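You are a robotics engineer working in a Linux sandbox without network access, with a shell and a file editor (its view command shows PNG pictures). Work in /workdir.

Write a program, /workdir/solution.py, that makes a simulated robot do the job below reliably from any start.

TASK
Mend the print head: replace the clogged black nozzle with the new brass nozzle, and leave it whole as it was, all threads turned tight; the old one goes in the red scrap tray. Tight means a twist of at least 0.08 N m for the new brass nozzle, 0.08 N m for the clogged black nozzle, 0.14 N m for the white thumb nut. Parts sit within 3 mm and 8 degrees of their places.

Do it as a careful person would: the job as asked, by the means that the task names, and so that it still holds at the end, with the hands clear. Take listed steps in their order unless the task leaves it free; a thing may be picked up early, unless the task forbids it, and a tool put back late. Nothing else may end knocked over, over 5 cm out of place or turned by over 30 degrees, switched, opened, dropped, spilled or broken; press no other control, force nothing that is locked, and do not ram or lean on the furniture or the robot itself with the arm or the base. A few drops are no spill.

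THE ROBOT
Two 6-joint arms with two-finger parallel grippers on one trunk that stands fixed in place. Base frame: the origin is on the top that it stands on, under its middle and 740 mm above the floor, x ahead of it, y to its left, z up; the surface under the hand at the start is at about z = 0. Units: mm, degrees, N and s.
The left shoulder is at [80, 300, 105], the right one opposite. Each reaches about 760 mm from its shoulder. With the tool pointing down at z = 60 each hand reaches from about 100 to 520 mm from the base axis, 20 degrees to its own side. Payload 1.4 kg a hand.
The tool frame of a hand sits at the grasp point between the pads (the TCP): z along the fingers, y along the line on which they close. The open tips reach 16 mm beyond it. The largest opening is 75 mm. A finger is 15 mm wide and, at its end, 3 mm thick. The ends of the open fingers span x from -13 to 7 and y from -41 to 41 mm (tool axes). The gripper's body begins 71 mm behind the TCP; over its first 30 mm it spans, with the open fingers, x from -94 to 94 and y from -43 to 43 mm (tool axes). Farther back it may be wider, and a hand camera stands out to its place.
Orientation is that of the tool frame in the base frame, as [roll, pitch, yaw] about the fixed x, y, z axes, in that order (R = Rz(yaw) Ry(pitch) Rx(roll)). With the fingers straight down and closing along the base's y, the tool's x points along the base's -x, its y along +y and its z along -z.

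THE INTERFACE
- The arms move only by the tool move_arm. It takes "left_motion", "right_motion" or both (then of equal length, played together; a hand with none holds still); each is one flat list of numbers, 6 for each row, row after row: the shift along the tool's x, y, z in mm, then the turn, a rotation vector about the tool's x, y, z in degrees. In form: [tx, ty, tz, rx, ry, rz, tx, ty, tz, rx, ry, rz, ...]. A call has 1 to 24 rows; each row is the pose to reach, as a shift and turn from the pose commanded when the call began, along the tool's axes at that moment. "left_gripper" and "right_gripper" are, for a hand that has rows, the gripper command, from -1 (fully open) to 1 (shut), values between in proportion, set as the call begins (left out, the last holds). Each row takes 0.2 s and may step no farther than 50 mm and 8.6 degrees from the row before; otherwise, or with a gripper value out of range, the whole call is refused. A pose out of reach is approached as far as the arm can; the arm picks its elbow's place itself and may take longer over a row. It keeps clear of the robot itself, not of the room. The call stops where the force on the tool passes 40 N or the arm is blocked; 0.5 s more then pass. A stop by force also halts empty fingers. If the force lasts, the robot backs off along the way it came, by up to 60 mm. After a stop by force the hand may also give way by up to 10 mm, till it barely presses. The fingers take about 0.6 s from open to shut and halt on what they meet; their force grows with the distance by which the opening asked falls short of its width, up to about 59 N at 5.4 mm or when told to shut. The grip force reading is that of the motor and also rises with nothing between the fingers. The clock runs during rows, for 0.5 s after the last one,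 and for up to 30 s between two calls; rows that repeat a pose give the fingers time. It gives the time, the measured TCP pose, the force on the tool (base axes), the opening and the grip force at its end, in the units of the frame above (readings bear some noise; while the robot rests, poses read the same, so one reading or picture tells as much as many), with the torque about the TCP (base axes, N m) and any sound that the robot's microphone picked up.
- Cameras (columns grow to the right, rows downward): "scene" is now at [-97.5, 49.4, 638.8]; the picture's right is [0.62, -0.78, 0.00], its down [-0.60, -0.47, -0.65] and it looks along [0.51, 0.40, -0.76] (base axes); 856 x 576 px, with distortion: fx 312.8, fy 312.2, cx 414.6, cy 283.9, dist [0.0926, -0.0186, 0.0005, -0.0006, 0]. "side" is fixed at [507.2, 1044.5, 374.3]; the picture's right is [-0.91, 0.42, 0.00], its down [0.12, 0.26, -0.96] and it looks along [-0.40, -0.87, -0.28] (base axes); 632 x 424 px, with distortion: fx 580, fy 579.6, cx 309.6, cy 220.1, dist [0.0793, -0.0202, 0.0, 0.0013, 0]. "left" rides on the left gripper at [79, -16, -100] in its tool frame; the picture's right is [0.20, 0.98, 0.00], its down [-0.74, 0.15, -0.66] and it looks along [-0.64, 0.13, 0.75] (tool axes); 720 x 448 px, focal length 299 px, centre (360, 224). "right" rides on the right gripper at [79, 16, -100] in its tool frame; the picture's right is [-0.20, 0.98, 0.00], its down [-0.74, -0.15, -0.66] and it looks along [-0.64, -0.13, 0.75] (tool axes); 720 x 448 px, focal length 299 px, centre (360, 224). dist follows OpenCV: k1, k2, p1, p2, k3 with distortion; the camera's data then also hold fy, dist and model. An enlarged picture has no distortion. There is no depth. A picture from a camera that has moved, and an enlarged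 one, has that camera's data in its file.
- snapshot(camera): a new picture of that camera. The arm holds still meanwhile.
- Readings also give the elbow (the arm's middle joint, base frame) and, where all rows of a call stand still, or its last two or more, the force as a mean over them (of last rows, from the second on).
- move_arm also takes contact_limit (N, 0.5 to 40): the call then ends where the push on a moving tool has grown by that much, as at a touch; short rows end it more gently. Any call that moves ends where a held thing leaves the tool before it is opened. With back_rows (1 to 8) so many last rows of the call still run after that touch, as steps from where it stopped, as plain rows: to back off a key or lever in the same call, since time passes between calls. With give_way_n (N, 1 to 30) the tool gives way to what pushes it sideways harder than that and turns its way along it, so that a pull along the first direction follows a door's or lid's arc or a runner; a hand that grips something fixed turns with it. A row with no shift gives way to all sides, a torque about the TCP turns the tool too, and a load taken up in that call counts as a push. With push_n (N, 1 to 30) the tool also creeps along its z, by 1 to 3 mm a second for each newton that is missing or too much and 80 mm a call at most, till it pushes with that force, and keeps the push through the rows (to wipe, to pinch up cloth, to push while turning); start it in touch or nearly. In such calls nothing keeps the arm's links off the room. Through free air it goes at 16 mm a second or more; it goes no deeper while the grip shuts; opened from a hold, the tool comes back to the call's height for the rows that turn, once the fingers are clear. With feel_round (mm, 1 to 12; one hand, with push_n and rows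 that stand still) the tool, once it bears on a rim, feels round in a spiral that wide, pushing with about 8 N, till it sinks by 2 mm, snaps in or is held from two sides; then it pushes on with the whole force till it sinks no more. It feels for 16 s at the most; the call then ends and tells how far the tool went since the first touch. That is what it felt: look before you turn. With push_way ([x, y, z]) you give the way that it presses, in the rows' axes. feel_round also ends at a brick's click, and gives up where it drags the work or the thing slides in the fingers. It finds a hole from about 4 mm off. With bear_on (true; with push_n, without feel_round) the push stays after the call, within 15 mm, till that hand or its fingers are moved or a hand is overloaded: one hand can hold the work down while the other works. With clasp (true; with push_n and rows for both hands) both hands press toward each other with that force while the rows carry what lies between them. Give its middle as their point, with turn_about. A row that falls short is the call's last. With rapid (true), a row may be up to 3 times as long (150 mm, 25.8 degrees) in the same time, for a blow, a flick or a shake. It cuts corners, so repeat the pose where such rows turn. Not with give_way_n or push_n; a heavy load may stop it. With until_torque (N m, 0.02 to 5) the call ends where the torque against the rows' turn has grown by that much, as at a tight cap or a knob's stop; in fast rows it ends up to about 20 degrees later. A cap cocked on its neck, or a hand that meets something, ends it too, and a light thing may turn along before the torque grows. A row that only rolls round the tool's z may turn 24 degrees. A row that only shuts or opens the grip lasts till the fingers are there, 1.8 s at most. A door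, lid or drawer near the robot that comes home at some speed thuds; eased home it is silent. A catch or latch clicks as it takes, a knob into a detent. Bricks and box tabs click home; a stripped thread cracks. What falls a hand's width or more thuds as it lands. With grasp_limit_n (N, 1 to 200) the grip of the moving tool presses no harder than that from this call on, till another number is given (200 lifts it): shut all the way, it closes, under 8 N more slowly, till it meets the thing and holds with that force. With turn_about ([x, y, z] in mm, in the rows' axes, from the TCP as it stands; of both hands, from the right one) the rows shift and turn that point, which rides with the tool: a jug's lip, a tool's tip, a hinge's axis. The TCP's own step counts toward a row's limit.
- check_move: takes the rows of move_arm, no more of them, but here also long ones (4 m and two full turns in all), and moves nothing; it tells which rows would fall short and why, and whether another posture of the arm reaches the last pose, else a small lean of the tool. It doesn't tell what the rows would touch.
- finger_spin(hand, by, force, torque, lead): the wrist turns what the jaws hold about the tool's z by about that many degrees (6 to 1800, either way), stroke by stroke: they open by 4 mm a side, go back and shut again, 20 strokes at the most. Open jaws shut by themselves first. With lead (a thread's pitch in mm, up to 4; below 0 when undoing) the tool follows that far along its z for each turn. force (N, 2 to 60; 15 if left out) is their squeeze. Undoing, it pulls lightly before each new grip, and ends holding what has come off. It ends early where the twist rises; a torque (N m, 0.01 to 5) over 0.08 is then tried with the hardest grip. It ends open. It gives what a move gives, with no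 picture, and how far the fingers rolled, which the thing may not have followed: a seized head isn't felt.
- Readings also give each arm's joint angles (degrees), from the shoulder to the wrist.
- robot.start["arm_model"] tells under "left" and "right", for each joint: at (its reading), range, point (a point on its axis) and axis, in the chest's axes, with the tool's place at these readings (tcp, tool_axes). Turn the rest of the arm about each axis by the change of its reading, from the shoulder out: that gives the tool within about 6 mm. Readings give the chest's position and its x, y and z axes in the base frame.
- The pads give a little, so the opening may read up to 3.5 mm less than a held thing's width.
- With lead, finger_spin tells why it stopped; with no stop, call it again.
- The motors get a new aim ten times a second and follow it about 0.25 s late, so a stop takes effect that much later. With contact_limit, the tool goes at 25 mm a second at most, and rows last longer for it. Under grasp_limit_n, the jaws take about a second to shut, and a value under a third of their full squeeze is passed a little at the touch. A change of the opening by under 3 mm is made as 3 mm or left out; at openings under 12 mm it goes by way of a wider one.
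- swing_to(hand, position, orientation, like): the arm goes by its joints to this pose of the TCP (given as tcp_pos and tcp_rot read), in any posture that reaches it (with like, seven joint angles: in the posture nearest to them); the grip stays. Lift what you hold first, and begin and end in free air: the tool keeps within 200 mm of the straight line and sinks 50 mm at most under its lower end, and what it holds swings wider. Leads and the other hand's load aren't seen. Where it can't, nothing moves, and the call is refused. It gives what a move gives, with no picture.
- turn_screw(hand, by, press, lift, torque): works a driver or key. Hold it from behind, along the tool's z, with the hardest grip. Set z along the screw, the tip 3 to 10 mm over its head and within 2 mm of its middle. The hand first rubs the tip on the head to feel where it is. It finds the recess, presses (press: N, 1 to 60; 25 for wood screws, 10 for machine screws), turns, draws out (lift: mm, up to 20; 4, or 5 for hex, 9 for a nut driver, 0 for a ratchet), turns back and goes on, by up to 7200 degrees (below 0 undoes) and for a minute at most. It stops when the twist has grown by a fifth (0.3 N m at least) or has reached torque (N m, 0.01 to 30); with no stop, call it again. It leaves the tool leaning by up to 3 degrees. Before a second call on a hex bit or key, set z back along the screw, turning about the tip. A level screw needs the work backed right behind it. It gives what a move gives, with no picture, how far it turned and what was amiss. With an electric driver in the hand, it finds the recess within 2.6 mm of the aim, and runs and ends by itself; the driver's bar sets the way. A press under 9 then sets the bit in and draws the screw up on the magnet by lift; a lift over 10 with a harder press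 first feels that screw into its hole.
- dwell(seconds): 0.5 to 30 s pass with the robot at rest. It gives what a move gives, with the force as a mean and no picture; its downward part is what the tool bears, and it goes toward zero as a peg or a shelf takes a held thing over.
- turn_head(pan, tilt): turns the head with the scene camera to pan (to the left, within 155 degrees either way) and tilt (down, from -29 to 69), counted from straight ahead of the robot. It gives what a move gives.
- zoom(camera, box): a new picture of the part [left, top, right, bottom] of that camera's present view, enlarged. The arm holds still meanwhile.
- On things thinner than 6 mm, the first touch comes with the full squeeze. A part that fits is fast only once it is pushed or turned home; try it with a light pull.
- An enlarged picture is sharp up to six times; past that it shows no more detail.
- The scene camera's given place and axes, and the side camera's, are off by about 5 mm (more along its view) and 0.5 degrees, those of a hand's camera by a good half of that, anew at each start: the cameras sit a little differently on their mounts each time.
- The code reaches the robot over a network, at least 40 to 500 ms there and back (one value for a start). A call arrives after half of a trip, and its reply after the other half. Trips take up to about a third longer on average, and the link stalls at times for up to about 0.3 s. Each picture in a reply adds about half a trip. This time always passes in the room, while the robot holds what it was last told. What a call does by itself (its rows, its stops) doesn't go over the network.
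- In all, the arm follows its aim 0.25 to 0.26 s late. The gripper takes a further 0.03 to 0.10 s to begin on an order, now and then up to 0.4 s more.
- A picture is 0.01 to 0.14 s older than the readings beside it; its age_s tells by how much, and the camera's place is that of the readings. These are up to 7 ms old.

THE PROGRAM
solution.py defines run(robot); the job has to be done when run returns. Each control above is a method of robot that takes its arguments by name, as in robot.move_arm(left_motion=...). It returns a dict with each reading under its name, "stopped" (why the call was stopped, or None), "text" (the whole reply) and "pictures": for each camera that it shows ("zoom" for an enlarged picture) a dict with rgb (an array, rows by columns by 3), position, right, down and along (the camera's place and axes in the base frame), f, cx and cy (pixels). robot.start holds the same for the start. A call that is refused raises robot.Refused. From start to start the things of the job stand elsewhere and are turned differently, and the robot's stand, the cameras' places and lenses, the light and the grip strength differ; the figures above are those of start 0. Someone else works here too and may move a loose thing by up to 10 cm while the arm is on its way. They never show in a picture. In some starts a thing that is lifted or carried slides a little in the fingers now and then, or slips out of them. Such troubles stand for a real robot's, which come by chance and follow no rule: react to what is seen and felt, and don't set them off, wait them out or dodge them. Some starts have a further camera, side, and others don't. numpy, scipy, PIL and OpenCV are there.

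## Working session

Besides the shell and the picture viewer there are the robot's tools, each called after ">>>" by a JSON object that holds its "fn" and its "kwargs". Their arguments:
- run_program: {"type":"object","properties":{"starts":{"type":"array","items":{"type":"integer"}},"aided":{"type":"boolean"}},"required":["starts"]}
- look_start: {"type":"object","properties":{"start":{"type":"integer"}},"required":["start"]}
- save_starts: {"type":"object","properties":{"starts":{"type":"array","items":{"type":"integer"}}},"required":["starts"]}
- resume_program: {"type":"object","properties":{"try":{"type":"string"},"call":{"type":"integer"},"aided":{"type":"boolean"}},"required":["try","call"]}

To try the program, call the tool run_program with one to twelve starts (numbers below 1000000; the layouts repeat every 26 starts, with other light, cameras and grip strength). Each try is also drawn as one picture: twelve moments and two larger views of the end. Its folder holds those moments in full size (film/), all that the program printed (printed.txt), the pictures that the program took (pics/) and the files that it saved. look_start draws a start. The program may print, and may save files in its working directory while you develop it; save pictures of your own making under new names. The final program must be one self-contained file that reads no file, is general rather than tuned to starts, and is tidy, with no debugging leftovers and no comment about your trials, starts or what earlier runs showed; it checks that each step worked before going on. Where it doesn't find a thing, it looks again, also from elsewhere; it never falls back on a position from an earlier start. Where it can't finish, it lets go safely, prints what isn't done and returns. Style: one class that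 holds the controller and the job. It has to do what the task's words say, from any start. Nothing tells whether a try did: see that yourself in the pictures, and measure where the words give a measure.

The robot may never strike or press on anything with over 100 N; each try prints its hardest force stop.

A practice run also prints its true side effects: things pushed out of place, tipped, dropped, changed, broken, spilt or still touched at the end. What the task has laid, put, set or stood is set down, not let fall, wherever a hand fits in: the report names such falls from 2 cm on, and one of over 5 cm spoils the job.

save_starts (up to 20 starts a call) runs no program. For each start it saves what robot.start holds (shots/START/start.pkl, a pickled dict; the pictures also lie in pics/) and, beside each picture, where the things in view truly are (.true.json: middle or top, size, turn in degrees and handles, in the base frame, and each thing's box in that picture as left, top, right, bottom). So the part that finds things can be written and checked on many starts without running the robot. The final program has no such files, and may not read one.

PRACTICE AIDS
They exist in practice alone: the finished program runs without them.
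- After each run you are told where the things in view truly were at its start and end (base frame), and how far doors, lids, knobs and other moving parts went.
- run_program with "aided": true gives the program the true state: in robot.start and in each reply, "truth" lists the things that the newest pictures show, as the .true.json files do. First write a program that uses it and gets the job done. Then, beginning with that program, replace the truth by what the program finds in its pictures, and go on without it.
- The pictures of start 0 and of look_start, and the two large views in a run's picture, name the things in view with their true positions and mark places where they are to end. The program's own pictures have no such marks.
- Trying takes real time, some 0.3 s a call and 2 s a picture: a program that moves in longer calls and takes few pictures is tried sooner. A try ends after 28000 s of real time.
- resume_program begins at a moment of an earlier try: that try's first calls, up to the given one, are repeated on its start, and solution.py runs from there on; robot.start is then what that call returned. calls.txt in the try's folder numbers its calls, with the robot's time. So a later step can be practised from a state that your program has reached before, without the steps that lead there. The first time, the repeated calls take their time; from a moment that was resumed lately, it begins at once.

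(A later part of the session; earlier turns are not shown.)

```bash
cd /workdir; python3 -c "
import pickle,json,glob
for s in range(26):
    d=pickle.load(open(f'shots/{s}/start.pkl','rb'))
    th={}
    for f in glob.glob(f'shots/{s}/pics/*.true.json'):
        for t in json.load(open(f))['things']: th[t['name']]=t
    print('---',s,list(d['pictures']),d['left_tcp_pos'],d['right_tcp_pos'],d['head pan, tilt'],d['pictures']['scene']['position'],d['chest position'])
    for n,t in sorted(th.items()):
        if 'inside' in n: continue
        print('   ',n,t.get('centre'),t.get('size'),t.get('yaw'),t.get('tilt'),t.get('foot_top_z'))
"
```

```text
--- 0 ['scene', 'right', 'left', 'side'] [399.1, 295.8, 129.4] [301.4, -241.8, 130.4] [38.3, 49.7] [-97.5  49.4 638.8] [-0.2, -0.0, 105.0]
    brass brush [52.0, -505.0, 9.0] [160.0, 14.0, 18.0] -123.0 0 [0.0, 18.0]
    clogged black nozzle [158.0, 187.0, 86.0] [18.0, 18.0, 33.0] -135.0 0 [69.0, 102.0]
    fan duct [146.0, 175.0, 90.0] [72.0, 38.0, 16.0] -135.0 0 [82.0, 98.0]
    heater sock [158.0, 187.0, 80.0] [28.0, 28.0, 27.0] -135.0 0 [66.0, 93.0]
    new brass nozzle [185.0, 87.0, 9.0] [18.0, 18.0, 33.0] 135.0 90 [0.0, 18.0]
    print head leaflet [356.0, 17.0, 133.0] [420.0, 193.0, 265.0] -126.0 0 [0.0, 265.0]
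    red scrap tray [322.0, 431.0, 14.0] [110.0, 80.0, 28.0] -124.0 0 [0.0, 28.0]
    white thumb nut [128.0, 158.0, 105.0] [22.0, 22.0, 13.0] -135.0 0 [98.0, 111.0]
--- 1 ['scene', 'right', 'left', 'side'] [398.8, 296.3, 130.6] [300.8, -241.2, 130.3] [18.3, 48.0] [-83.   25.5 641.2] [-0.2, 0.2, 104.9]
    brass brush [194.0, -363.0, 9.0] [160.0, 14.0, 18.0] -123.0 0 [0.0, 18.0]
    clogged black nozzle [299.0, 329.0, 86.0] [18.0, 18.0, 33.0] -135.0 0 [69.0, 102.0]
    fan duct [287.0, 317.0, 90.0] [72.0, 38.0, 16.0] -135.0 0 [82.0, 98.0]
    heater sock [299.0, 329.0, 80.0] [28.0, 28.0, 27.0] -135.0 0 [66.0, 93.0]
    new brass nozzle [132.0, 200.0, 9.0] [18.0, 18.0, 33.0] -22.0 90 [0.0, 18.0]
    nozzle stand [156.0, 114.0, 9.0] [56.0, 44.0, 17.0] -128.0 0 [0.0, 17.0]
    print head leaflet [527.0, 148.0, 133.0] [420.0, 193.0, 265.0] -132.0 0 [0.0, 265.0]
    red scrap tray [433.0, 566.0, 14.0] [110.0, 80.0, 28.0] -145.0 0 [0.0, 28.0]
    white thumb nut [269.0, 299.0, 105.0] [22.0, 22.0, 13.0] -135.0 0 [98.0, 111.0]
--- 2 ['scene', 'right', 'left', 'side'] [300.8, 241.0, 140.6] [399.6, -296.5, 130.6] [-31.4, 55.3] [-97.  -38.6 631.4] [0.1, -0.1, 104.9]
    clogged black nozzle [308.0, -337.0, 86.0] [18.0, 18.0, 33.0] -45.0 0 [69.0, 102.0]
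    fan duct [320.0, -349.0, 90.0] [72.0, 38.0, 16.0] -45.0 0 [82.0, 98.0]
    heater sock [308.0, -337.0, 80.0] [28.0, 28.0, 27.0] -45.0 0 [66.0, 93.0]
    mug [180.0, 363.0, 48.0] [116.0, 78.0, 95.0] 155.0 0 [0.0, 95.0]
    new brass nozzle [246.0, -391.0, 9.0] [18.0, 18.0, 33.0] 38.0 90 [0.0, 18.0]
    nozzle stand [481.0, -443.0, 9.0] [56.0, 44.0, 17.0] -14.0 0 [0.0, 17.0]
    print head leaflet [484.0, -114.0, 133.0] [420.0, 193.0, 265.0] -38.0 0 [0.0, 265.0]
    red scrap tray [122.0, -96.0, 14.0] [110.0, 80.0, 28.0] -71.0 0 [0.0, 28.0]
    white thumb nut [337.0, -367.0, 105.0] [22.0, 22.0, 13.0] -45.0 0 [98.0, 111.0]
--- 3 ['scene', 'right', 'left', 'side'] [399.6, 295.9, 134.4] [301.2, -241.5, 130.1] [43.6, 67.8] [-117.7   40.3  616.8] [0.0, 0.0, 104.8]
    brass brush [52.0, -505.0, 9.0] [160.0, 14.0, 18.0] -123.0 0 [0.0, 18.0]
    clogged black nozzle [158.0, 187.0, 86.0] [18.0, 18.0, 33.0] -135.0 0 [69.0, 102.0]
    fan duct [146.0, 175.0, 90.0] [72.0, 38.0, 16.0] -135.0 0 [82.0, 98.0]
    heater sock [158.0, 187.0, 80.0] [28.0, 28.0, 27.0] -135.0 0 [66.0, 93.0]
    new brass nozzle [10.0, 171.0, 9.0] [18.0, 18.0, 33.0] 138.0 90 [0.0, 18.0]
    nozzle stand [86.0, 64.0, 9.0] [56.0, 44.0, 17.0] -146.0 0 [0.0, 17.0]
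    print head leaflet [408.0, 21.0, 133.0] [420.0, 193.0, 265.0] -117.0 0 [0.0, 265.0]
    red scrap tray [252.0, 334.0, 14.0] [110.0, 80.0, 28.0] -154.0 0 [0.0, 28.0]
    white thumb nut [128.0, 158.0, 105.0] [22.0, 22.0, 13.0] -135.0 0 [98.0, 111.0]
--- 4 ['scene', 'right', 'left', 'side'] [308.0, 296.6, 146.8] [399.4, -296.6, 130.7] [34.7, 59.3] [-103.    39.5  626.4] [-0.1, -0.3, 105.0]
    brass brush [544.0, -470.0, 9.0] [160.0, 14.0, 18.0] -78.0 0 [0.0, 18.0]
    clogged black nozzle [129.0, 94.0, 86.0] [18.0, 18.0, 33.0] -90.0 0 [69.0, 102.0]
    fan duct [129.0, 77.0, 90.0] [72.0, 38.0, 16.0] -90.0 0 [82.0, 98.0]
    heater sock [129.0, 94.0, 80.0] [28.0, 28.0, 27.0] -90.0 0 [66.0, 93.0]
    new brass nozzle [90.0, -44.0, 9.0] [18.0, 18.0, 33.0] 47.0 90 [0.0, 18.0]
    nozzle stand [178.0, -138.0, 9.0] [56.0, 44.0, 17.0] -91.0 0 [0.0, 17.0]
    print head leaflet [429.0, 39.0, 133.0] [420.0, 193.0, 265.0] -83.0 0 [0.0, 265.0]
    red scrap tray [222.0, 408.0, 14.0] [110.0, 80.0, 28.0] -58.0 0 [0.0, 28.0]
    white thumb nut [129.0, 52.0, 105.0] [22.0, 22.0, 13.0] -90.0 0 [98.0, 111.0]
--- 5 ['scene', 'right', 'left', 'side'] [300.9, 241.1, 130.2] [399.5, -296.7, 130.8] [-49.3, 59.4] [-115.   -52.5  626.2] [-0.1, 0.1, 105.1]
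    clogged black nozzle [308.0, -337.0, 86.0] [18.0, 18.0, 33.0] -45.0 0 [69.0, 102.0]
    fan duct [320.0, -349.0, 90.0] [72.0, 38.0, 16.0] -45.0 0 [82.0, 98.0]
    heater sock [308.0, -337.0, 80.0] [28.0, 28.0, 27.0] -45.0 0 [66.0, 93.0]
    mug [180.0, 363.0, 48.0] [116.0, 78.0, 95.0] 155.0 0 [0.0, 95.0]
    new brass nozzle [255.0, -415.0, 9.0] [18.0, 18.0, 33.0] 68.0 90 [-2.0, 20.0]
    nozzle stand [365.0, -559.0, 9.0] [56.0, 44.0, 17.0] -13.0 0 [0.0, 17.0]
    print head leaflet [553.0, -216.0, 133.0] [420.0, 193.0, 265.0] -49.0 0 [0.0, 265.0]
    red scrap tray [61.0, -116.0, 14.0] [110.0, 80.0, 28.0] -50.0 0 [0.0, 28.0]
    white thumb nut [337.0, -367.0, 105.0] [22.0, 22.0, 13.0] -45.0 0 [98.0, 111.0]
--- 6 ['scene', 'right', 'left', 'side'] [301.4, 241.1, 130.0] [399.5, -296.9, 130.7] [-24.0, 56.1] [-93.3 -29.7 630.3] [-0.0, -0.1, 105.0]
    fan duct [320.0, -349.0, 90.0] [72.0, 38.0, 16.0] -45.0 0 [82.0, 98.0]
    heater sock [308.0, -337.0, 80.0] [28.0, 28.0, 27.0] -45.0 0 [66.0, 93.0]
    mug [180.0, 363.0, 48.0] [116.0, 78.0, 95.0] 155.0 0 [0.0, 95.0]
    new brass nozzle [505.0, -447.0, 9.0] [18.0, 18.0, 33.0] 91.0 90 [0.0, 18.0]
    nozzle stand [412.0, -571.0, 9.0] [56.0, 44.0, 17.0] -25.0 0 [0.0, 17.0]
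    print head leaflet [469.0, -140.0, 133.0] [420.0, 193.0, 265.0] -32.0 0 [0.0, 265.0]
    red scrap tray [113.0, -99.0, 14.0] [110.0, 80.0, 28.0] -44.0 0 [0.0, 28.0]
    white thumb nut [337.0, -367.0, 105.0] [22.0, 22.0, 13.0] -45.0 0 [98.0, 111.0]
--- 7 ['scene', 'right', 'left', 'side'] [399.7, 296.4, 124.4] [300.9, -241.4, 130.3] [27.2, 59.5] [-98.7  31.5 626.1] [0.1, -0.1, 105.1]
    clogged black nozzle [87.0, 117.0, 86.0] [18.0, 18.0, 33.0] -135.0 0 [69.0, 102.0]
    fan duct [75.0, 105.0, 90.0] [72.0, 38.0, 16.0] -135.0 0 [82.0, 98.0]
    heater sock [87.0, 117.0, 80.0] [28.0, 28.0, 27.0] -135.0 0 [66.0, 93.0]
    mug [788.0, 245.0, 48.0] [116.0, 78.0, 95.0] 65.0 0 [0.0, 95.0]
    new brass nozzle [66.0, 144.0, 17.0] [18.0, 18.0, 33.0] -153.0 90 [8.0, 26.0]
    print head leaflet [320.0, -15.0, 133.0] [420.0, 193.0, 265.0] -126.0 0 [0.0, 265.0]
    red scrap tray [299.0, 262.0, 14.0] [110.0, 80.0, 28.0] -117.0 0 [0.0, 28.0]
    white thumb nut [57.0, 87.0, 105.0] [22.0, 22.0, 13.0] -135.0 0 [98.0, 111.0]
--- 8 ['scene', 'right', 'left', 'side'] [300.9, 241.3, 138.2] [399.6, -297.5, 130.8] [-49.6, 59.7] [-115.4  -52.4  625.9] [0.0, -0.1, 105.0]
    clogged black nozzle [308.0, -337.0, 86.0] [18.0, 18.0, 33.0] -45.0 0 [69.0, 102.0]
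    fan duct [320.0, -349.0, 90.0] [72.0, 38.0, 16.0] -45.0 0 [82.0, 98.0]
    heater sock [308.0, -337.0, 80.0] [28.0, 28.0, 27.0] -45.0 0 [66.0, 93.0]
    mug [180.0, 363.0, 48.0] [116.0, 78.0, 95.0] 155.0 0 [0.0, 95.0]
    new brass nozzle [489.0, -458.0, 9.0] [18.0, 18.0, 33.0] -27.0 90 [0.0, 18.0]
    nozzle stand [412.0, -530.0, 9.0] [56.0, 44.0, 17.0] -55.0 0 [0.0, 17.0]
    print head leaflet [510.0, -196.0, 133.0] [420.0, 193.0, 265.0] -51.0 0 [0.0, 265.0]
    red scrap tray [140.0, -173.0, 14.0] [110.0, 80.0, 28.0] -43.0 0 [0.0, 28.0]
    white thumb nut [337.0, -367.0, 105.0] [22.0, 22.0, 13.0] -45.0 0 [98.0, 111.0]
--- 9 ['scene', 'right', 'left', 'side'] [399.7, 296.4, 129.2] [301.1, -241.0, 130.5] [14.5, 61.1] [-95.1  16.8 624.1] [-0.1, 0.1, 105.1]
    brass brush [52.0, -505.0, 9.0] [160.0, 14.0, 18.0] -123.0 0 [0.0, 18.0]
    clogged black nozzle [158.0, 187.0, 86.0] [18.0, 18.0, 33.0] -135.0 0 [69.0, 102.0]
    fan duct [146.0, 175.0, 90.0] [72.0, 38.0, 16.0] -135.0 0 [82.0, 98.0]
    heater sock [158.0, 187.0, 80.0] [28.0, 28.0, 27.0] -135.0 0 [66.0, 93.0]
    new brass nozzle [82.0, 67.0, 9.0] [18.0, 18.0, 33.0] -118.0 90 [0.0, 18.0]
    nozzle stand [30.0, 96.0, 9.0] [56.0, 44.0, 17.0] -130.0 0 [0.0, 17.0]
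    print head leaflet [351.0, 41.0, 133.0] [420.0, 193.0, 265.0] -139.0 0 [0.0, 265.0]
    red scrap tray [313.0, 300.0, 14.0] [110.0, 80.0, 28.0] -147.0 0 [0.0, 28.0]
    white thumb nut [128.0, 158.0, 105.0] [22.0, 22.0, 13.0] -135.0 0 [98.0, 111.0]
--- 10 ['scene', 'right', 'left', 'side'] [399.8, 296.1, 127.9] [302.0, -242.9, 295.4] [5.6, 57.6] [-89.1   6.9 628.5] [0.1, -0.1, 104.9]
    clogged black nozzle [158.0, 187.0, 86.0] [18.0, 18.0, 33.0] -135.0 0 [69.0, 102.0]
    fan duct [146.0, 175.0, 90.0] [72.0, 38.0, 16.0] -135.0 0 [82.0, 98.0]
    heater sock [158.0, 187.0, 80.0] [28.0, 28.0, 27.0] -135.0 0 [66.0, 93.0]
    new brass nozzle [112.0, -72.0, 9.0] [18.0, 18.0, 33.0] 37.0 90 [0.0, 18.0]
    print head leaflet [340.0, -56.0, 133.0] [420.0, 193.0, 265.0] -134.0 0 [0.0, 265.0]
    red scrap tray [273.0, 174.0, 14.0] [110.0, 80.0, 28.0] -141.0 0 [0.0, 28.0]
    white thumb nut [128.0, 158.0, 105.0] [22.0, 22.0, 13.0] -135.0 0 [98.0, 111.0]
--- 11 ['scene', 'right', 'left', 'side'] [308.3, 297.1, 129.8] [399.5, -296.7, 130.8] [45.2, 68.5] [-119.4   40.8  616.2] [0.2, -0.1, 104.9]
    brass brush [544.0, -470.0, 9.0] [160.0, 14.0, 18.0] -78.0 0 [0.0, 18.0]
    clogged black nozzle [129.0, 94.0, 86.0] [18.0, 18.0, 33.0] -90.0 0 [69.0, 102.0]
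    fan duct [129.0, 77.0, 90.0] [72.0, 38.0, 16.0] -90.0 0 [82.0, 98.0]
    heater sock [129.0, 94.0, 80.0] [28.0, 28.0, 27.0] -90.0 0 [66.0, 93.0]
    mug [534.0, 680.0, 48.0] [116.0, 78.0, 95.0] 110.0 0 [0.0, 95.0]
    new brass nozzle [197.0, -28.0, 9.0] [18.0, 18.0, 33.0] -146.0 90 [0.0, 18.0]
    nozzle stand [55.0, -147.0, 9.0] [56.0, 44.0, 17.0] -79.0 0 [0.0, 17.0]
    print head leaflet [411.0, 62.0, 133.0] [420.0, 193.0, 265.0] -105.0 0 [0.0, 265.0]
    red scrap tray [233.0, 399.0, 14.0] [110.0, 80.0, 28.0] -121.0 0 [0.0, 28.0]
    white thumb nut [129.0, 52.0, 105.0] [22.0, 22.0, 13.0] -90.0 0 [98.0, 111.0]
--- 12 ['scene', 'right', 'left', 'side'] [399.3, 296.3, 124.1] [301.6, -241.1, 123.2] [19.3, 55.2] [-90.3  24.4 631.4] [-0.1, -0.0, 104.9]
    brass brush [194.0, -363.0, 9.0] [160.0, 14.0, 18.0] -123.0 0 [0.0, 18.0]
    clogged black nozzle [299.0, 329.0, 86.0] [18.0, 18.0, 33.0] -135.0 0 [69.0, 102.0]
    fan duct [287.0, 317.0, 90.0] [72.0, 38.0, 16.0] -135.0 0 [82.0, 98.0]
    heater sock [299.0, 329.0, 80.0] [28.0, 28.0, 27.0] -135.0 0 [66.0, 93.0]
    new brass nozzle [301.0, 251.0, 10.0] [18.0, 18.0, 33.0] -21.0 123 [-7.0, 26.0]
    nozzle stand [221.0, 151.0, 9.0] [56.0, 44.0, 17.0] -102.0 0 [0.0, 17.0]
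    print head leaflet [467.0, 117.0, 133.0] [420.0, 193.0, 265.0] -128.0 0 [0.0, 265.0]
    red scrap tray [397.0, 547.0, 14.0] [110.0, 80.0, 28.0] -136.0 0 [0.0, 28.0]
    white thumb nut [269.0, 299.0, 105.0] [22.0, 22.0, 13.0] -135.0 0 [98.0, 111.0]
--- 13 ['scene', 'right', 'left', 'side'] [399.2, 296.6, 122.4] [301.1, -241.4, 130.3] [52.0, 57.6] [-116.1   56.1  628.4] [-0.1, -0.1, 105.1]
    clogged black nozzle [158.0, 187.0, 86.0] [18.0, 18.0, 33.0] -135.0 0 [69.0, 102.0]
    fan duct [146.0, 175.0, 90.0] [72.0, 38.0, 16.0] -135.0 0 [82.0, 98.0]
    heater sock [158.0, 187.0, 80.0] [28.0, 28.0, 27.0] -135.0 0 [66.0, 93.0]
    new brass nozzle [9.0, 181.0, 9.0] [18.0, 18.0, 33.0] -107.0 90 [0.0, 18.0]
    nozzle stand [66.0, 77.0, 9.0] [56.0, 44.0, 17.0] -130.0 0 [0.0, 17.0]
    print head leaflet [365.0, 56.0, 133.0] [420.0, 193.0, 265.0] -150.0 0 [0.0, 265.0]
    red scrap tray [337.0, 445.0, 14.0] [110.0, 80.0, 28.0] -103.0 0 [0.0, 28.0]
    white thumb nut [128.0, 158.0, 105.0] [22.0, 22.0, 13.0] -135.0 0 [98.0, 111.0]
--- 14 ['scene', 'right', 'left', 'side'] [399.7, 297.3, 122.5] [301.1, -241.5, 121.9] [37.3, 50.4] [-97.2  47.8 637.9] [0.1, 0.1, 105.0]
    brass brush [194.0, -363.0, 9.0] [160.0, 14.0, 18.0] -123.0 0 [0.0, 18.0]
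    clogged black nozzle [299.0, 329.0, 86.0] [18.0, 18.0, 33.0] -135.0 0 [69.0, 102.0]
    fan duct [287.0, 317.0, 90.0] [72.0, 38.0, 16.0] -135.0 0 [82.0, 98.0]
    heater sock [299.0, 329.0, 80.0] [28.0, 28.0, 27.0] -135.0 0 [66.0, 93.0]
    new brass nozzle [344.0, 443.0, 9.0] [18.0, 18.0, 33.0] 170.0 90 [0.0, 18.0]
    nozzle stand [150.0, 230.0, 9.0] [56.0, 44.0, 17.0] -132.0 0 [0.0, 17.0]
    print head leaflet [478.0, 166.0, 133.0] [420.0, 193.0, 265.0] -130.0 0 [0.0, 265.0]
    red scrap tray [468.0, 479.0, 14.0] [110.0, 80.0, 28.0] -165.0 0 [0.0, 28.0]
    white thumb nut [269.0, 299.0, 105.0] [22.0, 22.0, 13.0] -135.0 0 [98.0, 111.0]
--- 15 ['scene', 'right', 'left', 'side'] [400.2, 297.0, 125.1] [301.1, -241.5, 130.6] [26.4, 56.2] [-94.7  32.4 630.3] [0.2, 0.1, 104.9]
    brass brush [194.0, -363.0, 9.0] [160.0, 14.0, 18.0] -123.0 0 [0.0, 18.0]
    clogged black nozzle [299.0, 329.0, 86.0] [18.0, 18.0, 33.0] -135.0 0 [69.0, 102.0]
    fan duct [287.0, 317.0, 90.0] [72.0, 38.0, 16.0] -135.0 0 [82.0, 98.0]
    heater sock [299.0, 329.0, 80.0] [28.0, 28.0, 27.0] -135.0 0 [66.0, 93.0]
    new brass nozzle [380.0, 271.0, 9.0] [18.0, 18.0, 33.0] -79.0 90 [0.0, 18.0]
    nozzle stand [131.0, 178.0, 9.0] [56.0, 44.0, 17.0] -165.0 0 [0.0, 17.0]
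    print head leaflet [545.0, 162.0, 133.0] [420.0, 193.0, 265.0] -133.0 0 [0.0, 265.0]
    red scrap tray [492.0, 474.0, 14.0] [110.0, 80.0, 28.0] -155.0 0 [0.0, 28.0]
    white thumb nut [269.0, 299.0, 105.0] [22.0, 22.0, 13.0] -135.0 0 [98.0, 111.0]
--- 16 ['scene', 'right', 'left', 'side'] [399.8, 296.5, 133.4] [301.0, -241.3, 134.0] [37.1, 47.4] [-94.8  49.3 642.1] [0.1, 0.1, 105.0]
    brass brush [194.0, -363.0, 9.0] [160.0, 14.0, 18.0] -123.0 0 [0.0, 18.0]
    fan duct [287.0, 317.0, 90.0] [72.0, 38.0, 16.0] -135.0 0 [82.0, 98.0]
    heater sock [299.0, 329.0, 80.0] [28.0, 28.0, 27.0] -135.0 0 [66.0, 93.0]
    new brass nozzle [131.0, 157.0, 9.0] [18.0, 18.0, 33.0] -157.0 90 [0.0, 18.0]
    nozzle stand [221.0, 200.0, 9.0] [56.0, 44.0, 17.0] -170.0 0 [0.0, 17.0]
    print head leaflet [525.0, 193.0, 133.0] [420.0, 193.0, 265.0] -127.0 0 [0.0, 265.0]
    red scrap tray [475.0, 547.0, 14.0] [110.0, 80.0, 28.0] -105.0 0 [0.0, 28.0]
    white thumb nut [269.0, 299.0, 105.0] [22.0, 22.0, 13.0] -135.0 0 [98.0, 111.0]
--- 17 ['scene', 'right', 'left', 'side'] [301.1, 241.0, 129.8] [400.0, -296.5, 130.7] [-22.0, 57.9] [-94.3 -26.6 628. ] [-0.0, 0.1, 104.9]
    clogged black nozzle [308.0, -337.0, 86.0] [18.0, 18.0, 33.0] -45.0 0 [69.0, 102.0]
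    fan duct [320.0, -349.0, 90.0] [72.0, 38.0, 16.0] -45.0 0 [82.0, 98.0]
    heater sock [308.0, -337.0, 80.0] [28.0, 28.0, 27.0] -45.0 0 [66.0, 93.0]
    mug [180.0, 363.0, 48.0] [116.0, 78.0, 95.0] 155.0 0 [0.0, 95.0]
    new brass nozzle [303.0, -462.0, 9.0] [18.0, 18.0, 33.0] -85.0 90 [0.0, 18.0]
    nozzle stand [458.0, -487.0, 9.0] [56.0, 44.0, 17.0] -50.0 0 [0.0, 17.0]
    print head leaflet [556.0, -169.0, 133.0] [420.0, 193.0, 265.0] -28.0 0 [0.0, 265.0]
    red scrap tray [121.0, -103.0, 14.0] [110.0, 80.0, 28.0] -7.0 0 [0.0, 28.0]
    white thumb nut [337.0, -367.0, 105.0] [22.0, 22.0, 13.0] -45.0 0 [98.0, 111.0]
--- 18 ['scene', 'right', 'left', 'side'] [399.5, 296.2, 124.0] [301.6, -241.3, 130.3] [21.2, 59.1] [-95.2  25.1 626.6] [-0.1, 0.1, 105.1]
    brass brush [52.0, -505.0, 9.0] [160.0, 14.0, 18.0] -123.0 0 [0.0, 18.0]
    clogged black nozzle [158.0, 187.0, 86.0] [18.0, 18.0, 33.0] -135.0 0 [69.0, 102.0]
    fan duct [146.0, 175.0, 90.0] [72.0, 38.0, 16.0] -135.0 0 [82.0, 98.0]
    heater sock [158.0, 187.0, 80.0] [28.0, 28.0, 27.0] -135.0 0 [66.0, 93.0]
    new brass nozzle [194.0, 173.0, 17.0] [18.0, 18.0, 33.0] 84.0 90 [8.0, 26.0]
    nozzle stand [100.0, 40.0, 9.0] [56.0, 44.0, 17.0] -145.0 0 [0.0, 17.0]
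    print head leaflet [384.0, 20.0, 133.0] [420.0, 193.0, 265.0] -152.0 0 [0.0, 265.0]
    red scrap tray [300.0, 306.0, 14.0] [110.0, 80.0, 28.0] -97.0 0 [0.0, 28.0]
    white thumb nut [128.0, 158.0, 105.0] [22.0, 22.0, 13.0] -135.0 0 [98.0, 111.0]
--- 19 ['scene', 'right', 'left', 'side'] [301.2, 241.6, 145.6] [308.4, -296.3, 130.2] [-8.0, 65.4] [-98.9  -8.6 619.4] [-0.1, 0.1, 104.9]
    clogged black nozzle [166.0, -196.0, 86.0] [18.0, 18.0, 33.0] -45.0 0 [69.0, 102.0]
    fan duct [178.0, -208.0, 90.0] [72.0, 38.0, 16.0] -45.0 0 [82.0, 98.0]
    heater sock [166.0, -196.0, 80.0] [28.0, 28.0, 27.0] -45.0 0 [66.0, 93.0]
    mug [38.0, 505.0, 48.0] [116.0, 78.0, 95.0] 155.0 0 [0.0, 95.0]
    new brass nozzle [252.0, -421.0, 9.0] [18.0, 18.0, 33.0] -33.0 90 [0.0, 18.0]
    nozzle stand [303.0, -349.0, 9.0] [56.0, 44.0, 17.0] -62.0 0 [0.0, 17.0]
    print head leaflet [364.0, -135.0, 133.0] [420.0, 193.0, 265.0] -46.0 0 [0.0, 265.0]
    red scrap tray [102.0, 115.0, 14.0] [110.0, 80.0, 28.0] -83.0 0 [0.0, 28.0]
    white thumb nut [196.0, -226.0, 105.0] [22.0, 22.0, 13.0] -45.0 0 [98.0, 111.0]
--- 20 ['scene', 'right', 'left', 'side'] [300.9, 241.3, 135.4] [308.6, -296.5, 130.2] [-35.9, 58.1] [-102.8  -41.4  627.8] [-0.1, -0.0, 105.3]
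    clogged black nozzle [272.0, -302.0, 86.0] [18.0, 18.0, 33.0] -45.0 0 [69.0, 102.0]
    fan duct [284.0, -314.0, 90.0] [72.0, 38.0, 16.0] -45.0 0 [82.0, 98.0]
    heater sock [272.0, -302.0, 80.0] [28.0, 28.0, 27.0] -45.0 0 [66.0, 93.0]
    mug [144.0, 399.0, 48.0] [116.0, 78.0, 95.0] 155.0 0 [0.0, 95.0]
    new brass nozzle [310.0, -257.0, 9.0] [18.0, 18.0, 33.0] 138.0 90 [0.0, 18.0]
    nozzle stand [394.0, -364.0, 9.0] [56.0, 44.0, 17.0] -47.0 0 [0.0, 17.0]
    print head leaflet [513.0, -157.0, 133.0] [420.0, 193.0, 265.0] -51.0 0 [0.0, 265.0]
    red scrap tray [167.0, -146.0, 14.0] [110.0, 80.0, 28.0] -18.0 0 [0.0, 28.0]
    white thumb nut [302.0, -332.0, 105.0] [22.0, 22.0, 13.0] -45.0 0 [98.0, 111.0]
--- 21 ['scene', 'right', 'left', 'side'] [301.6, 241.4, 129.9] [399.7, -296.7, 130.7] [-41.4, 43.4] [-96.2 -56.3 647.8] [0.1, -0.0, 104.9]
    clogged black nozzle [308.0, -337.0, 86.0] [18.0, 18.0, 33.0] -45.0 0 [69.0, 102.0]
    fan duct [320.0, -349.0, 90.0] [72.0, 38.0, 16.0] -45.0 0 [82.0, 98.0]
    heater sock [308.0, -337.0, 80.0] [28.0, 28.0, 27.0] -45.0 0 [66.0, 93.0]
    mug [180.0, 363.0, 48.0] [116.0, 78.0, 95.0] 155.0 0 [0.0, 95.0]
    new brass nozzle [443.0, -331.0, 9.0] [18.0, 18.0, 33.0] 149.0 90 [0.0, 18.0]
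    nozzle stand [274.0, -487.0, 9.0] [56.0, 44.0, 17.0] -69.0 0 [0.0, 17.0]
    print head leaflet [545.0, -173.0, 133.0] [420.0, 193.0, 265.0] -35.0 0 [0.0, 265.0]
    red scrap tray [299.0, -223.0, 14.0] [110.0, 80.0, 28.0] -29.0 0 [0.0, 28.0]
    white thumb nut [337.0, -367.0, 105.0] [22.0, 22.0, 13.0] -45.0 0 [98.0, 111.0]
--- 22 ['scene', 'right', 'left', 'side'] [300.8, 241.8, 138.9] [399.3, -296.6, 130.7] [-14.4, 56.0] [-89.3 -18.2 630.4] [-0.2, 0.0, 105.0]
    clogged black nozzle [308.0, -337.0, 86.0] [18.0, 18.0, 33.0] -45.0 0 [69.0, 102.0]
    fan duct [320.0, -349.0, 90.0] [72.0, 38.0, 16.0] -45.0 0 [82.0, 98.0]
    heater sock [308.0, -337.0, 80.0] [28.0, 28.0, 27.0] -45.0 0 [66.0, 93.0]
    mug [180.0, 363.0, 48.0] [116.0, 78.0, 95.0] 155.0 0 [0.0, 95.0]
    new brass nozzle [479.0, -508.0, 9.0] [18.0, 18.0, 33.0] -155.0 90 [0.0, 18.0]
    nozzle stand [320.0, -469.0, 9.0] [56.0, 44.0, 17.0] -49.0 0 [0.0, 17.0]
    print head leaflet [545.0, -205.0, 133.0] [420.0, 193.0, 265.0] -61.0 0 [0.0, 265.0]
    red scrap tray [216.0, -82.0, 14.0] [110.0, 80.0, 28.0] -46.0 0 [0.0, 28.0]
    white thumb nut [337.0, -367.0, 105.0] [22.0, 22.0, 13.0] -45.0 0 [98.0, 111.0]
--- 23 ['scene', 'right', 'left', 'side'] [301.6, 241.0, 129.3] [399.6, -296.5, 130.8] [-20.3, 60.5] [-96.4 -23.5 624.9] [-0.1, -0.2, 105.0]
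    fan duct [320.0, -349.0, 90.0] [72.0, 38.0, 16.0] -45.0 0 [82.0, 98.0]
    heater sock [308.0, -337.0, 80.0] [28.0, 28.0, 27.0] -45.0 0 [66.0, 93.0]
    mug [180.0, 363.0, 48.0] [116.0, 78.0, 95.0] 155.0 0 [0.0, 95.0]
    new brass nozzle [475.0, -388.0, 9.0] [18.0, 18.0, 33.0] -37.0 90 [0.0, 18.0]
    nozzle stand [521.0, -491.0, 9.0] [56.0, 44.0, 17.0] -29.0 0 [0.0, 17.0]
    print head leaflet [520.0, -172.0, 133.0] [420.0, 193.0, 265.0] -35.0 0 [0.0, 265.0]
    red scrap tray [106.0, -105.0, 14.0] [110.0, 80.0, 28.0] -5.0 0 [0.0, 28.0]
    white thumb nut [337.0, -367.0, 105.0] [22.0, 22.0, 13.0] -45.0 0 [98.0, 111.0]
--- 24 ['scene', 'right', 'left', 'side'] [399.3, 296.5, 119.9] [399.2, -296.7, 130.8] [-0.2, 49.7] [-8.040e+01 -3.000e-01  6.388e+02] [-0.1, -0.1, 105.1]
    clogged black nozzle [408.0, 237.0, 86.0] [18.0, 18.0, 33.0] 45.0 0 [69.0, 102.0]
    fan duct [420.0, 249.0, 90.0] [72.0, 38.0, 16.0] 45.0 0 [82.0, 98.0]
    heater sock [408.0, 237.0, 80.0] [28.0, 28.0, 27.0] 45.0 0 [66.0, 93.0]
    new brass nozzle [452.0, 409.0, 9.0] [18.0, 18.0, 33.0] -117.0 90 [0.0, 18.0]
    nozzle stand [543.0, 358.0, 9.0] [56.0, 44.0, 17.0] 9.0 0 [0.0, 17.0]
    print head leaflet [333.0, 492.0, 133.0] [420.0, 193.0, 265.0] 46.0 0 [0.0, 265.0]
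    red scrap tray [191.0, 38.0, 14.0] [110.0, 80.0, 28.0] 28.0 0 [0.0, 28.0]
    white thumb nut [438.0, 267.0, 105.0] [22.0, 22.0, 13.0] 44.0 0 [98.0, 111.0]
--- 25 ['scene', 'right', 'left', 'side'] [301.1, 241.1, 130.0] [399.2, -296.2, 130.8] [-50.2, 61.2] [-115.6  -53.2  619.9] [0.1, -0.0, 105.1]
    clogged black nozzle [308.0, -337.0, 86.0] [18.0, 18.0, 33.0] -45.0 0 [69.0, 102.0]
    fan duct [320.0, -349.0, 90.0] [72.0, 38.0, 16.0] -45.0 0 [82.0, 98.0]
    heater sock [308.0, -337.0, 80.0] [28.0, 28.0, 27.0] -45.0 0 [66.0, 93.0]
    mug [180.0, 363.0, 48.0] [116.0, 78.0, 95.0] 155.0 0 [0.0, 95.0]
    new brass nozzle [355.0, -576.0, 9.0] [18.0, 18.0, 33.0] 33.0 90 [0.0, 18.0]
    nozzle stand [321.0, -463.0, 9.0] [56.0, 44.0, 17.0] -19.0 0 [0.0, 17.0]
    print head leaflet [452.0, -207.0, 133.0] [420.0, 193.0, 265.0] -40.0 0 [0.0, 265.0]
    red scrap tray [128.0, -101.0, 14.0] [110.0, 80.0, 28.0] -8.0 0 [0.0, 28.0]
    white thumb nut [337.0, -367.0, 105.0] [22.0, 22.0, 13.0] -45.0 0 [98.0, 111.0]
```

```bash
cd /workdir; mkdir -p v; python3 -c "
from PIL import Image
for k,grp in enumerate([range(0,6),range(6,12),range(12,18),range(18,24),range(24,26)]):
    W=Image.new('RGB',(856*2,576*3))
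    for i,s in enumerate(grp):
        W.paste(Image.open(f'shots/{s}/pics/000_scene.png'),((i%2)*856,(i//2)*576))
    W.save(f'v/m{k}.png')
"
```

```text
(no output)
```

View /workdir/v/m0.png

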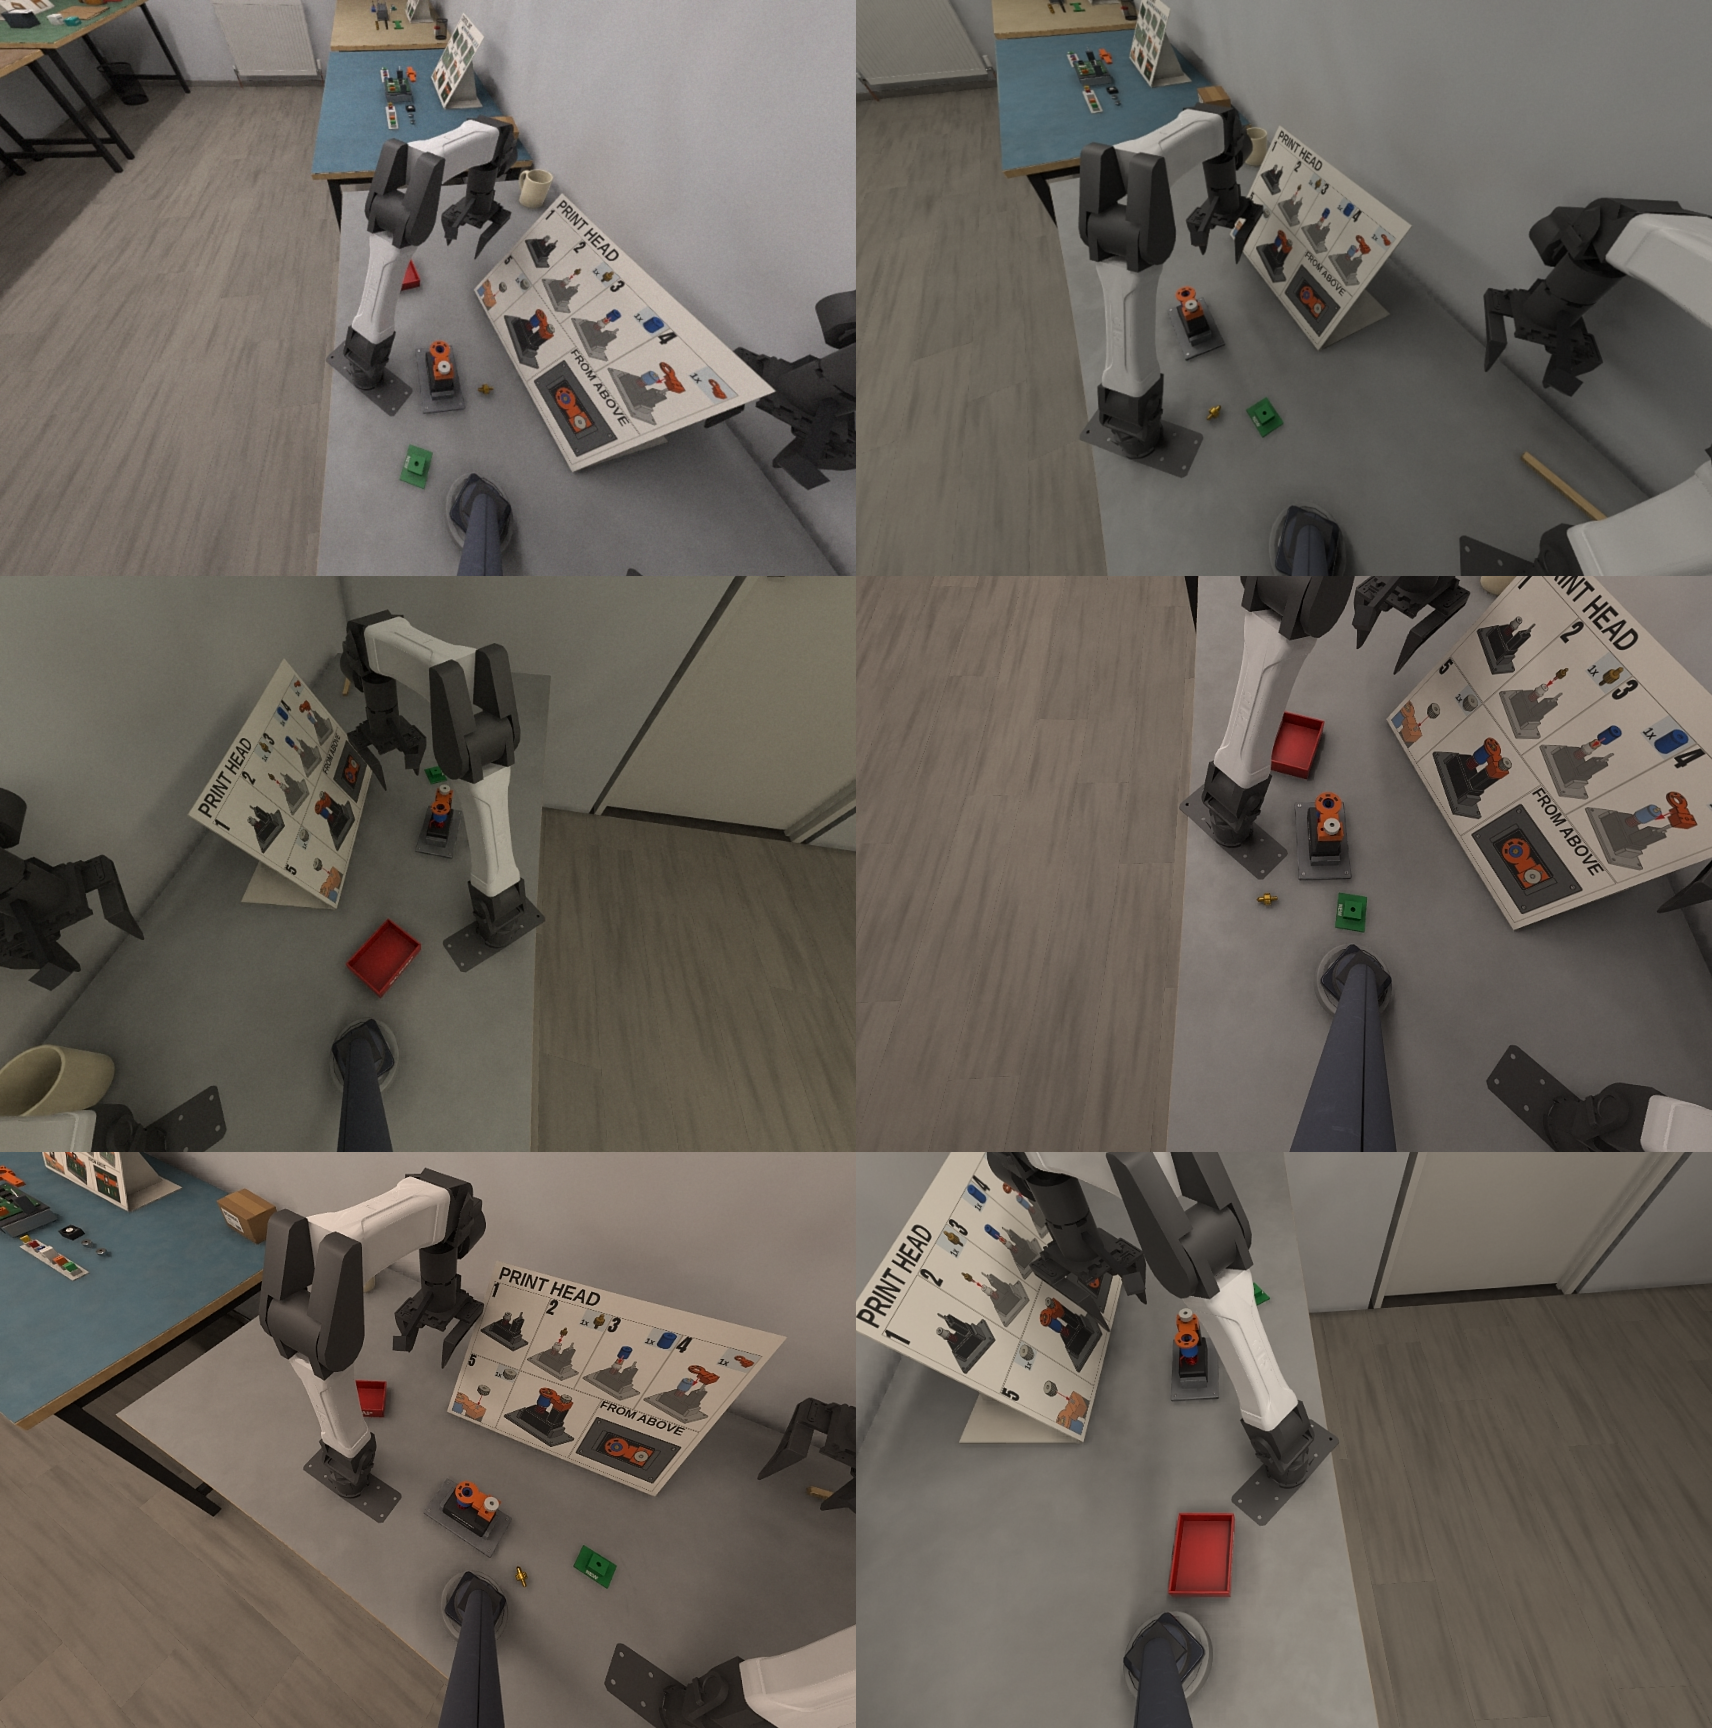

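```bash
cd /workdir; cat > solution.py <<'E'
from PIL import Image
def run(robot):
    def z(cam,box,n):
        r=robot.zoom(camera=cam,box=box)
        p=r['pictures']['zoom']
        print(n,{k:(v if k!='rgb' else v.shape) for k,v in p.items()})
        Image.fromarray(p['rgb']).save(n+'.png')
        return r
    r=z('scene',[440,100,800,350],'leaf')
    print(r['text'])
    z('scene',[470,120,630,240],'leaf1')
    z('scene',[600,140,780,280],'leaf2')
    z('scene',[440,200,690,350],'leaf3')
    z('scene',[400,310,540,410],'head')
    z('scene',[490,380,630,470],'noz')
    print(robot.start.keys())
    print(dir(robot))
E
```

```text
(no output)
```

>>> {"fn": "run_program", "kwargs": {"starts": [4], "aided": true}}

```text
start 4: the program ran to its end; ended at 2 s after 6 calls; force stops 0; side effects: none; picture: runs/003_start4/film.png
truly, at the start (base frame, mm): fan duct middle [129.0, 77.0, 90.0], turned -90.0 degrees; new brass nozzle middle [90.0, -44.0, 9.0], turned 47.0 degrees; heater sock middle [129.0, 94.0, 80.0], turned -90.0 degrees; white thumb nut middle [129.0, 52.0, 105.0], turned -90.0 degrees; clogged black nozzle middle [129.0, 94.0, 86.0], turned -90.0 degrees; red scrap tray inside top [222.0, 408.0, 4.0], turned -58.0 degrees; red scrap tray middle [222.0, 408.0, 14.0], turned -58.0 degrees; brass brush middle [544.0, -470.0, 9.0], turned -78.0 degrees; print head leaflet middle [429.0, 39.0, 133.0], turned -83.0 degrees; nozzle stand middle [178.0, -138.0, 9.0], turned -91.0 degrees
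truly, at the end (base frame, mm): fan duct middle [129.0, 77.0, 90.0], turned -90.0 degrees; new brass nozzle middle [90.0, -44.0, 9.0], turned 47.0 degrees; heater sock middle [129.0, 94.0, 80.0], turned -90.0 degrees; white thumb nut middle [129.0, 52.0, 105.0], turned -90.0 degrees; clogged black nozzle middle [129.0, 94.0, 86.0], turned -90.0 degrees; red scrap tray inside top [222.0, 408.0, 4.0], turned -58.0 degrees; red scrap tray middle [222.0, 408.0, 14.0], turned -58.0 degrees; brass brush middle [544.0, -470.0, 9.0], turned -78.0 degrees; print head leaflet middle [429.0, 39.0, 133.0], turned -83.0 degrees; nozzle stand middle [178.0, -138.0, 9.0], turned -91.0 degrees
leaf {'position': array([-103. ,   39.5,  626.4]), 'right': array([ 0.5689, -0.8224,  0.    ]), 'down': array([-0.7069, -0.489 , -0.511 ]), 'along': array([ 0.4203,  0.2907, -0.8596]), 'f': 820.6, 'cx': -19.7, 'cy': 420.7, 'age_s': 0.014, 'rgb': (575, 856, 3)}
2.34 times; it has an f, cx and cy of its own
leaf1 {'position': array([-103. ,   39.5,  626.4]), 'right': array([ 0.5689, -0.8224,  0.    ]), 'down': array([-0.7069, -0.489 , -0.511 ]), 'along': array([ 0.4203,  0.2907, -0.8596]), 'f': 1707.4, 'cx': -212.1, 'cy': 782.7, 'age_s': 0.035, 'rgb': (575, 856, 3)}
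leaf2 {'position': array([-103. ,   39.5,  626.4]), 'right': array([ 0.5689, -0.8224,  0.    ]), 'down': array([-0.7069, -0.489 , -0.511 ]), 'along': array([ 0.4203,  0.2907, -0.8596]), 'f': 1488.6, 'cx': -676.0, 'cy': 591.0, 'age_s': 0.022, 'rgb': (575, 856, 3)}
leaf3 {'position': array([-103. ,   39.5,  626.4]), 'right': array([ 0.5689, -0.8224,  0.    ]), 'down': array([-0.7069, -0.489 , -0.511 ]), 'along': array([ 0.4203,  0.2907, -0.8596]), 'f': 1262.0, 'cx': -91.0, 'cy': 319.0, 'age_s': 0.042, 'rgb': (575, 856, 3)}
head {'position': array([-103. ,   39.5,  626.4]), 'right': array([ 0.5689, -0.8224,  0.    ]), 'down': array([-0.7069, -0.489 , -0.511 ]), 'along': array([ 0.4203,  0.2907, -0.8596]), 'f': 2040.8, 'cx': 110.0, 'cy': -150.2, 'age_s': 0.019, 'rgb': (575, 856, 3)}
noz {'position': array([-103. ,   39.5,  626.4]), 'right': array([ 0.5689, -0.8224,  0.    ]), 'down': array([-0.7069, -0.489 , -0.511 ]), 'along': array([ 0.4203,  0.2907, -0.8596]), 'f': 2231.7, 'cx': -466.6, 'cy': -584.2, 'age_s': 0.027, 'rgb': (575, 856, 3)}
dict_keys(['stopped', 'text', 'clock', 'left_tcp_pos', 'left_tcp_rot', 'left_force', 'left_torque', 'left_grip_width', 'left_grasp_force', 'left_joint angles', 'left_elbow', 'right_tcp_pos', 'right_tcp_rot', 'right_force', 'right_torque', 'right_grip_width', 'right_grasp_force', 'right_joint angles', 'right_elbow', 'chest position', 'chest axes', 'head pan, tilt', 'truth', 'pictures', 'arm_model'])
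['Refused', '__class__', '__delattr__', '__dict__', '__dir__', '__doc__', '__eq__', '__firstlineno__', '__format__', '__ge__', '__getattr__', '__getattribute__', '__getstate__', '__gt__', '__hash__', '__init__', '__init_subclass__', '__le__', '__lt__', '__module__', '__ne__', '__new__', '__reduce__', '__reduce_ex__', '__repr__', '__setattr__', '__sizeof__', '__static_attributes__', '__str__', '__subclasshook__', '__weakref__', '_answer', '_n', 'start']
```

```bash
cd /workdir; ls -R runs | head -50; cat runs/003_start4/calls.txt; python3 -c "
from PIL import Image
import glob
d='runs/003_start4/'
W=Image.new('RGB',(856*2,576*3))
for i,s in enumerate(['leaf','leaf1','leaf2','leaf3','head','noz']):
    W.paste(Image.open(glob.glob(d+'**/'+s+'.png',recursive=True)[0]),((i%2)*856,(i//2)*576))
W.save('v/a.png')
"
```

```text
runs:
003_start4

runs/003_start4:
calls.txt
film
film.png
head.png
leaf.png
leaf1.png
leaf2.png
leaf3.png
noz.png
pics
printed.txt
solution.py

runs/003_start4/film:
00_0s.png
01_0s.png
02_0s.png
03_0s.png
04_0s.png
05_0s.png
06_2s.png
07_2s.png
08_2s.png
09_2s.png
10_2s.png
11_2s.png

runs/003_start4/pics:
000_left.json
000_left.png
000_right.json
000_right.png
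000_scene.json
000_scene.png
000_side.json
000_side.png
001_zoom.json
001_zoom.png
002_zoom.json
002_zoom.png
003_zoom.json
003_zoom.png
004_zoom.json
004_zoom.png
005_zoom.json
005_zoom.png
1 0.1 s zoom
2 0.5 s zoom
3 0.9 s zoom
4 1.4 s zoom
5 1.8 s zoom
6 2.2 s zoom
```

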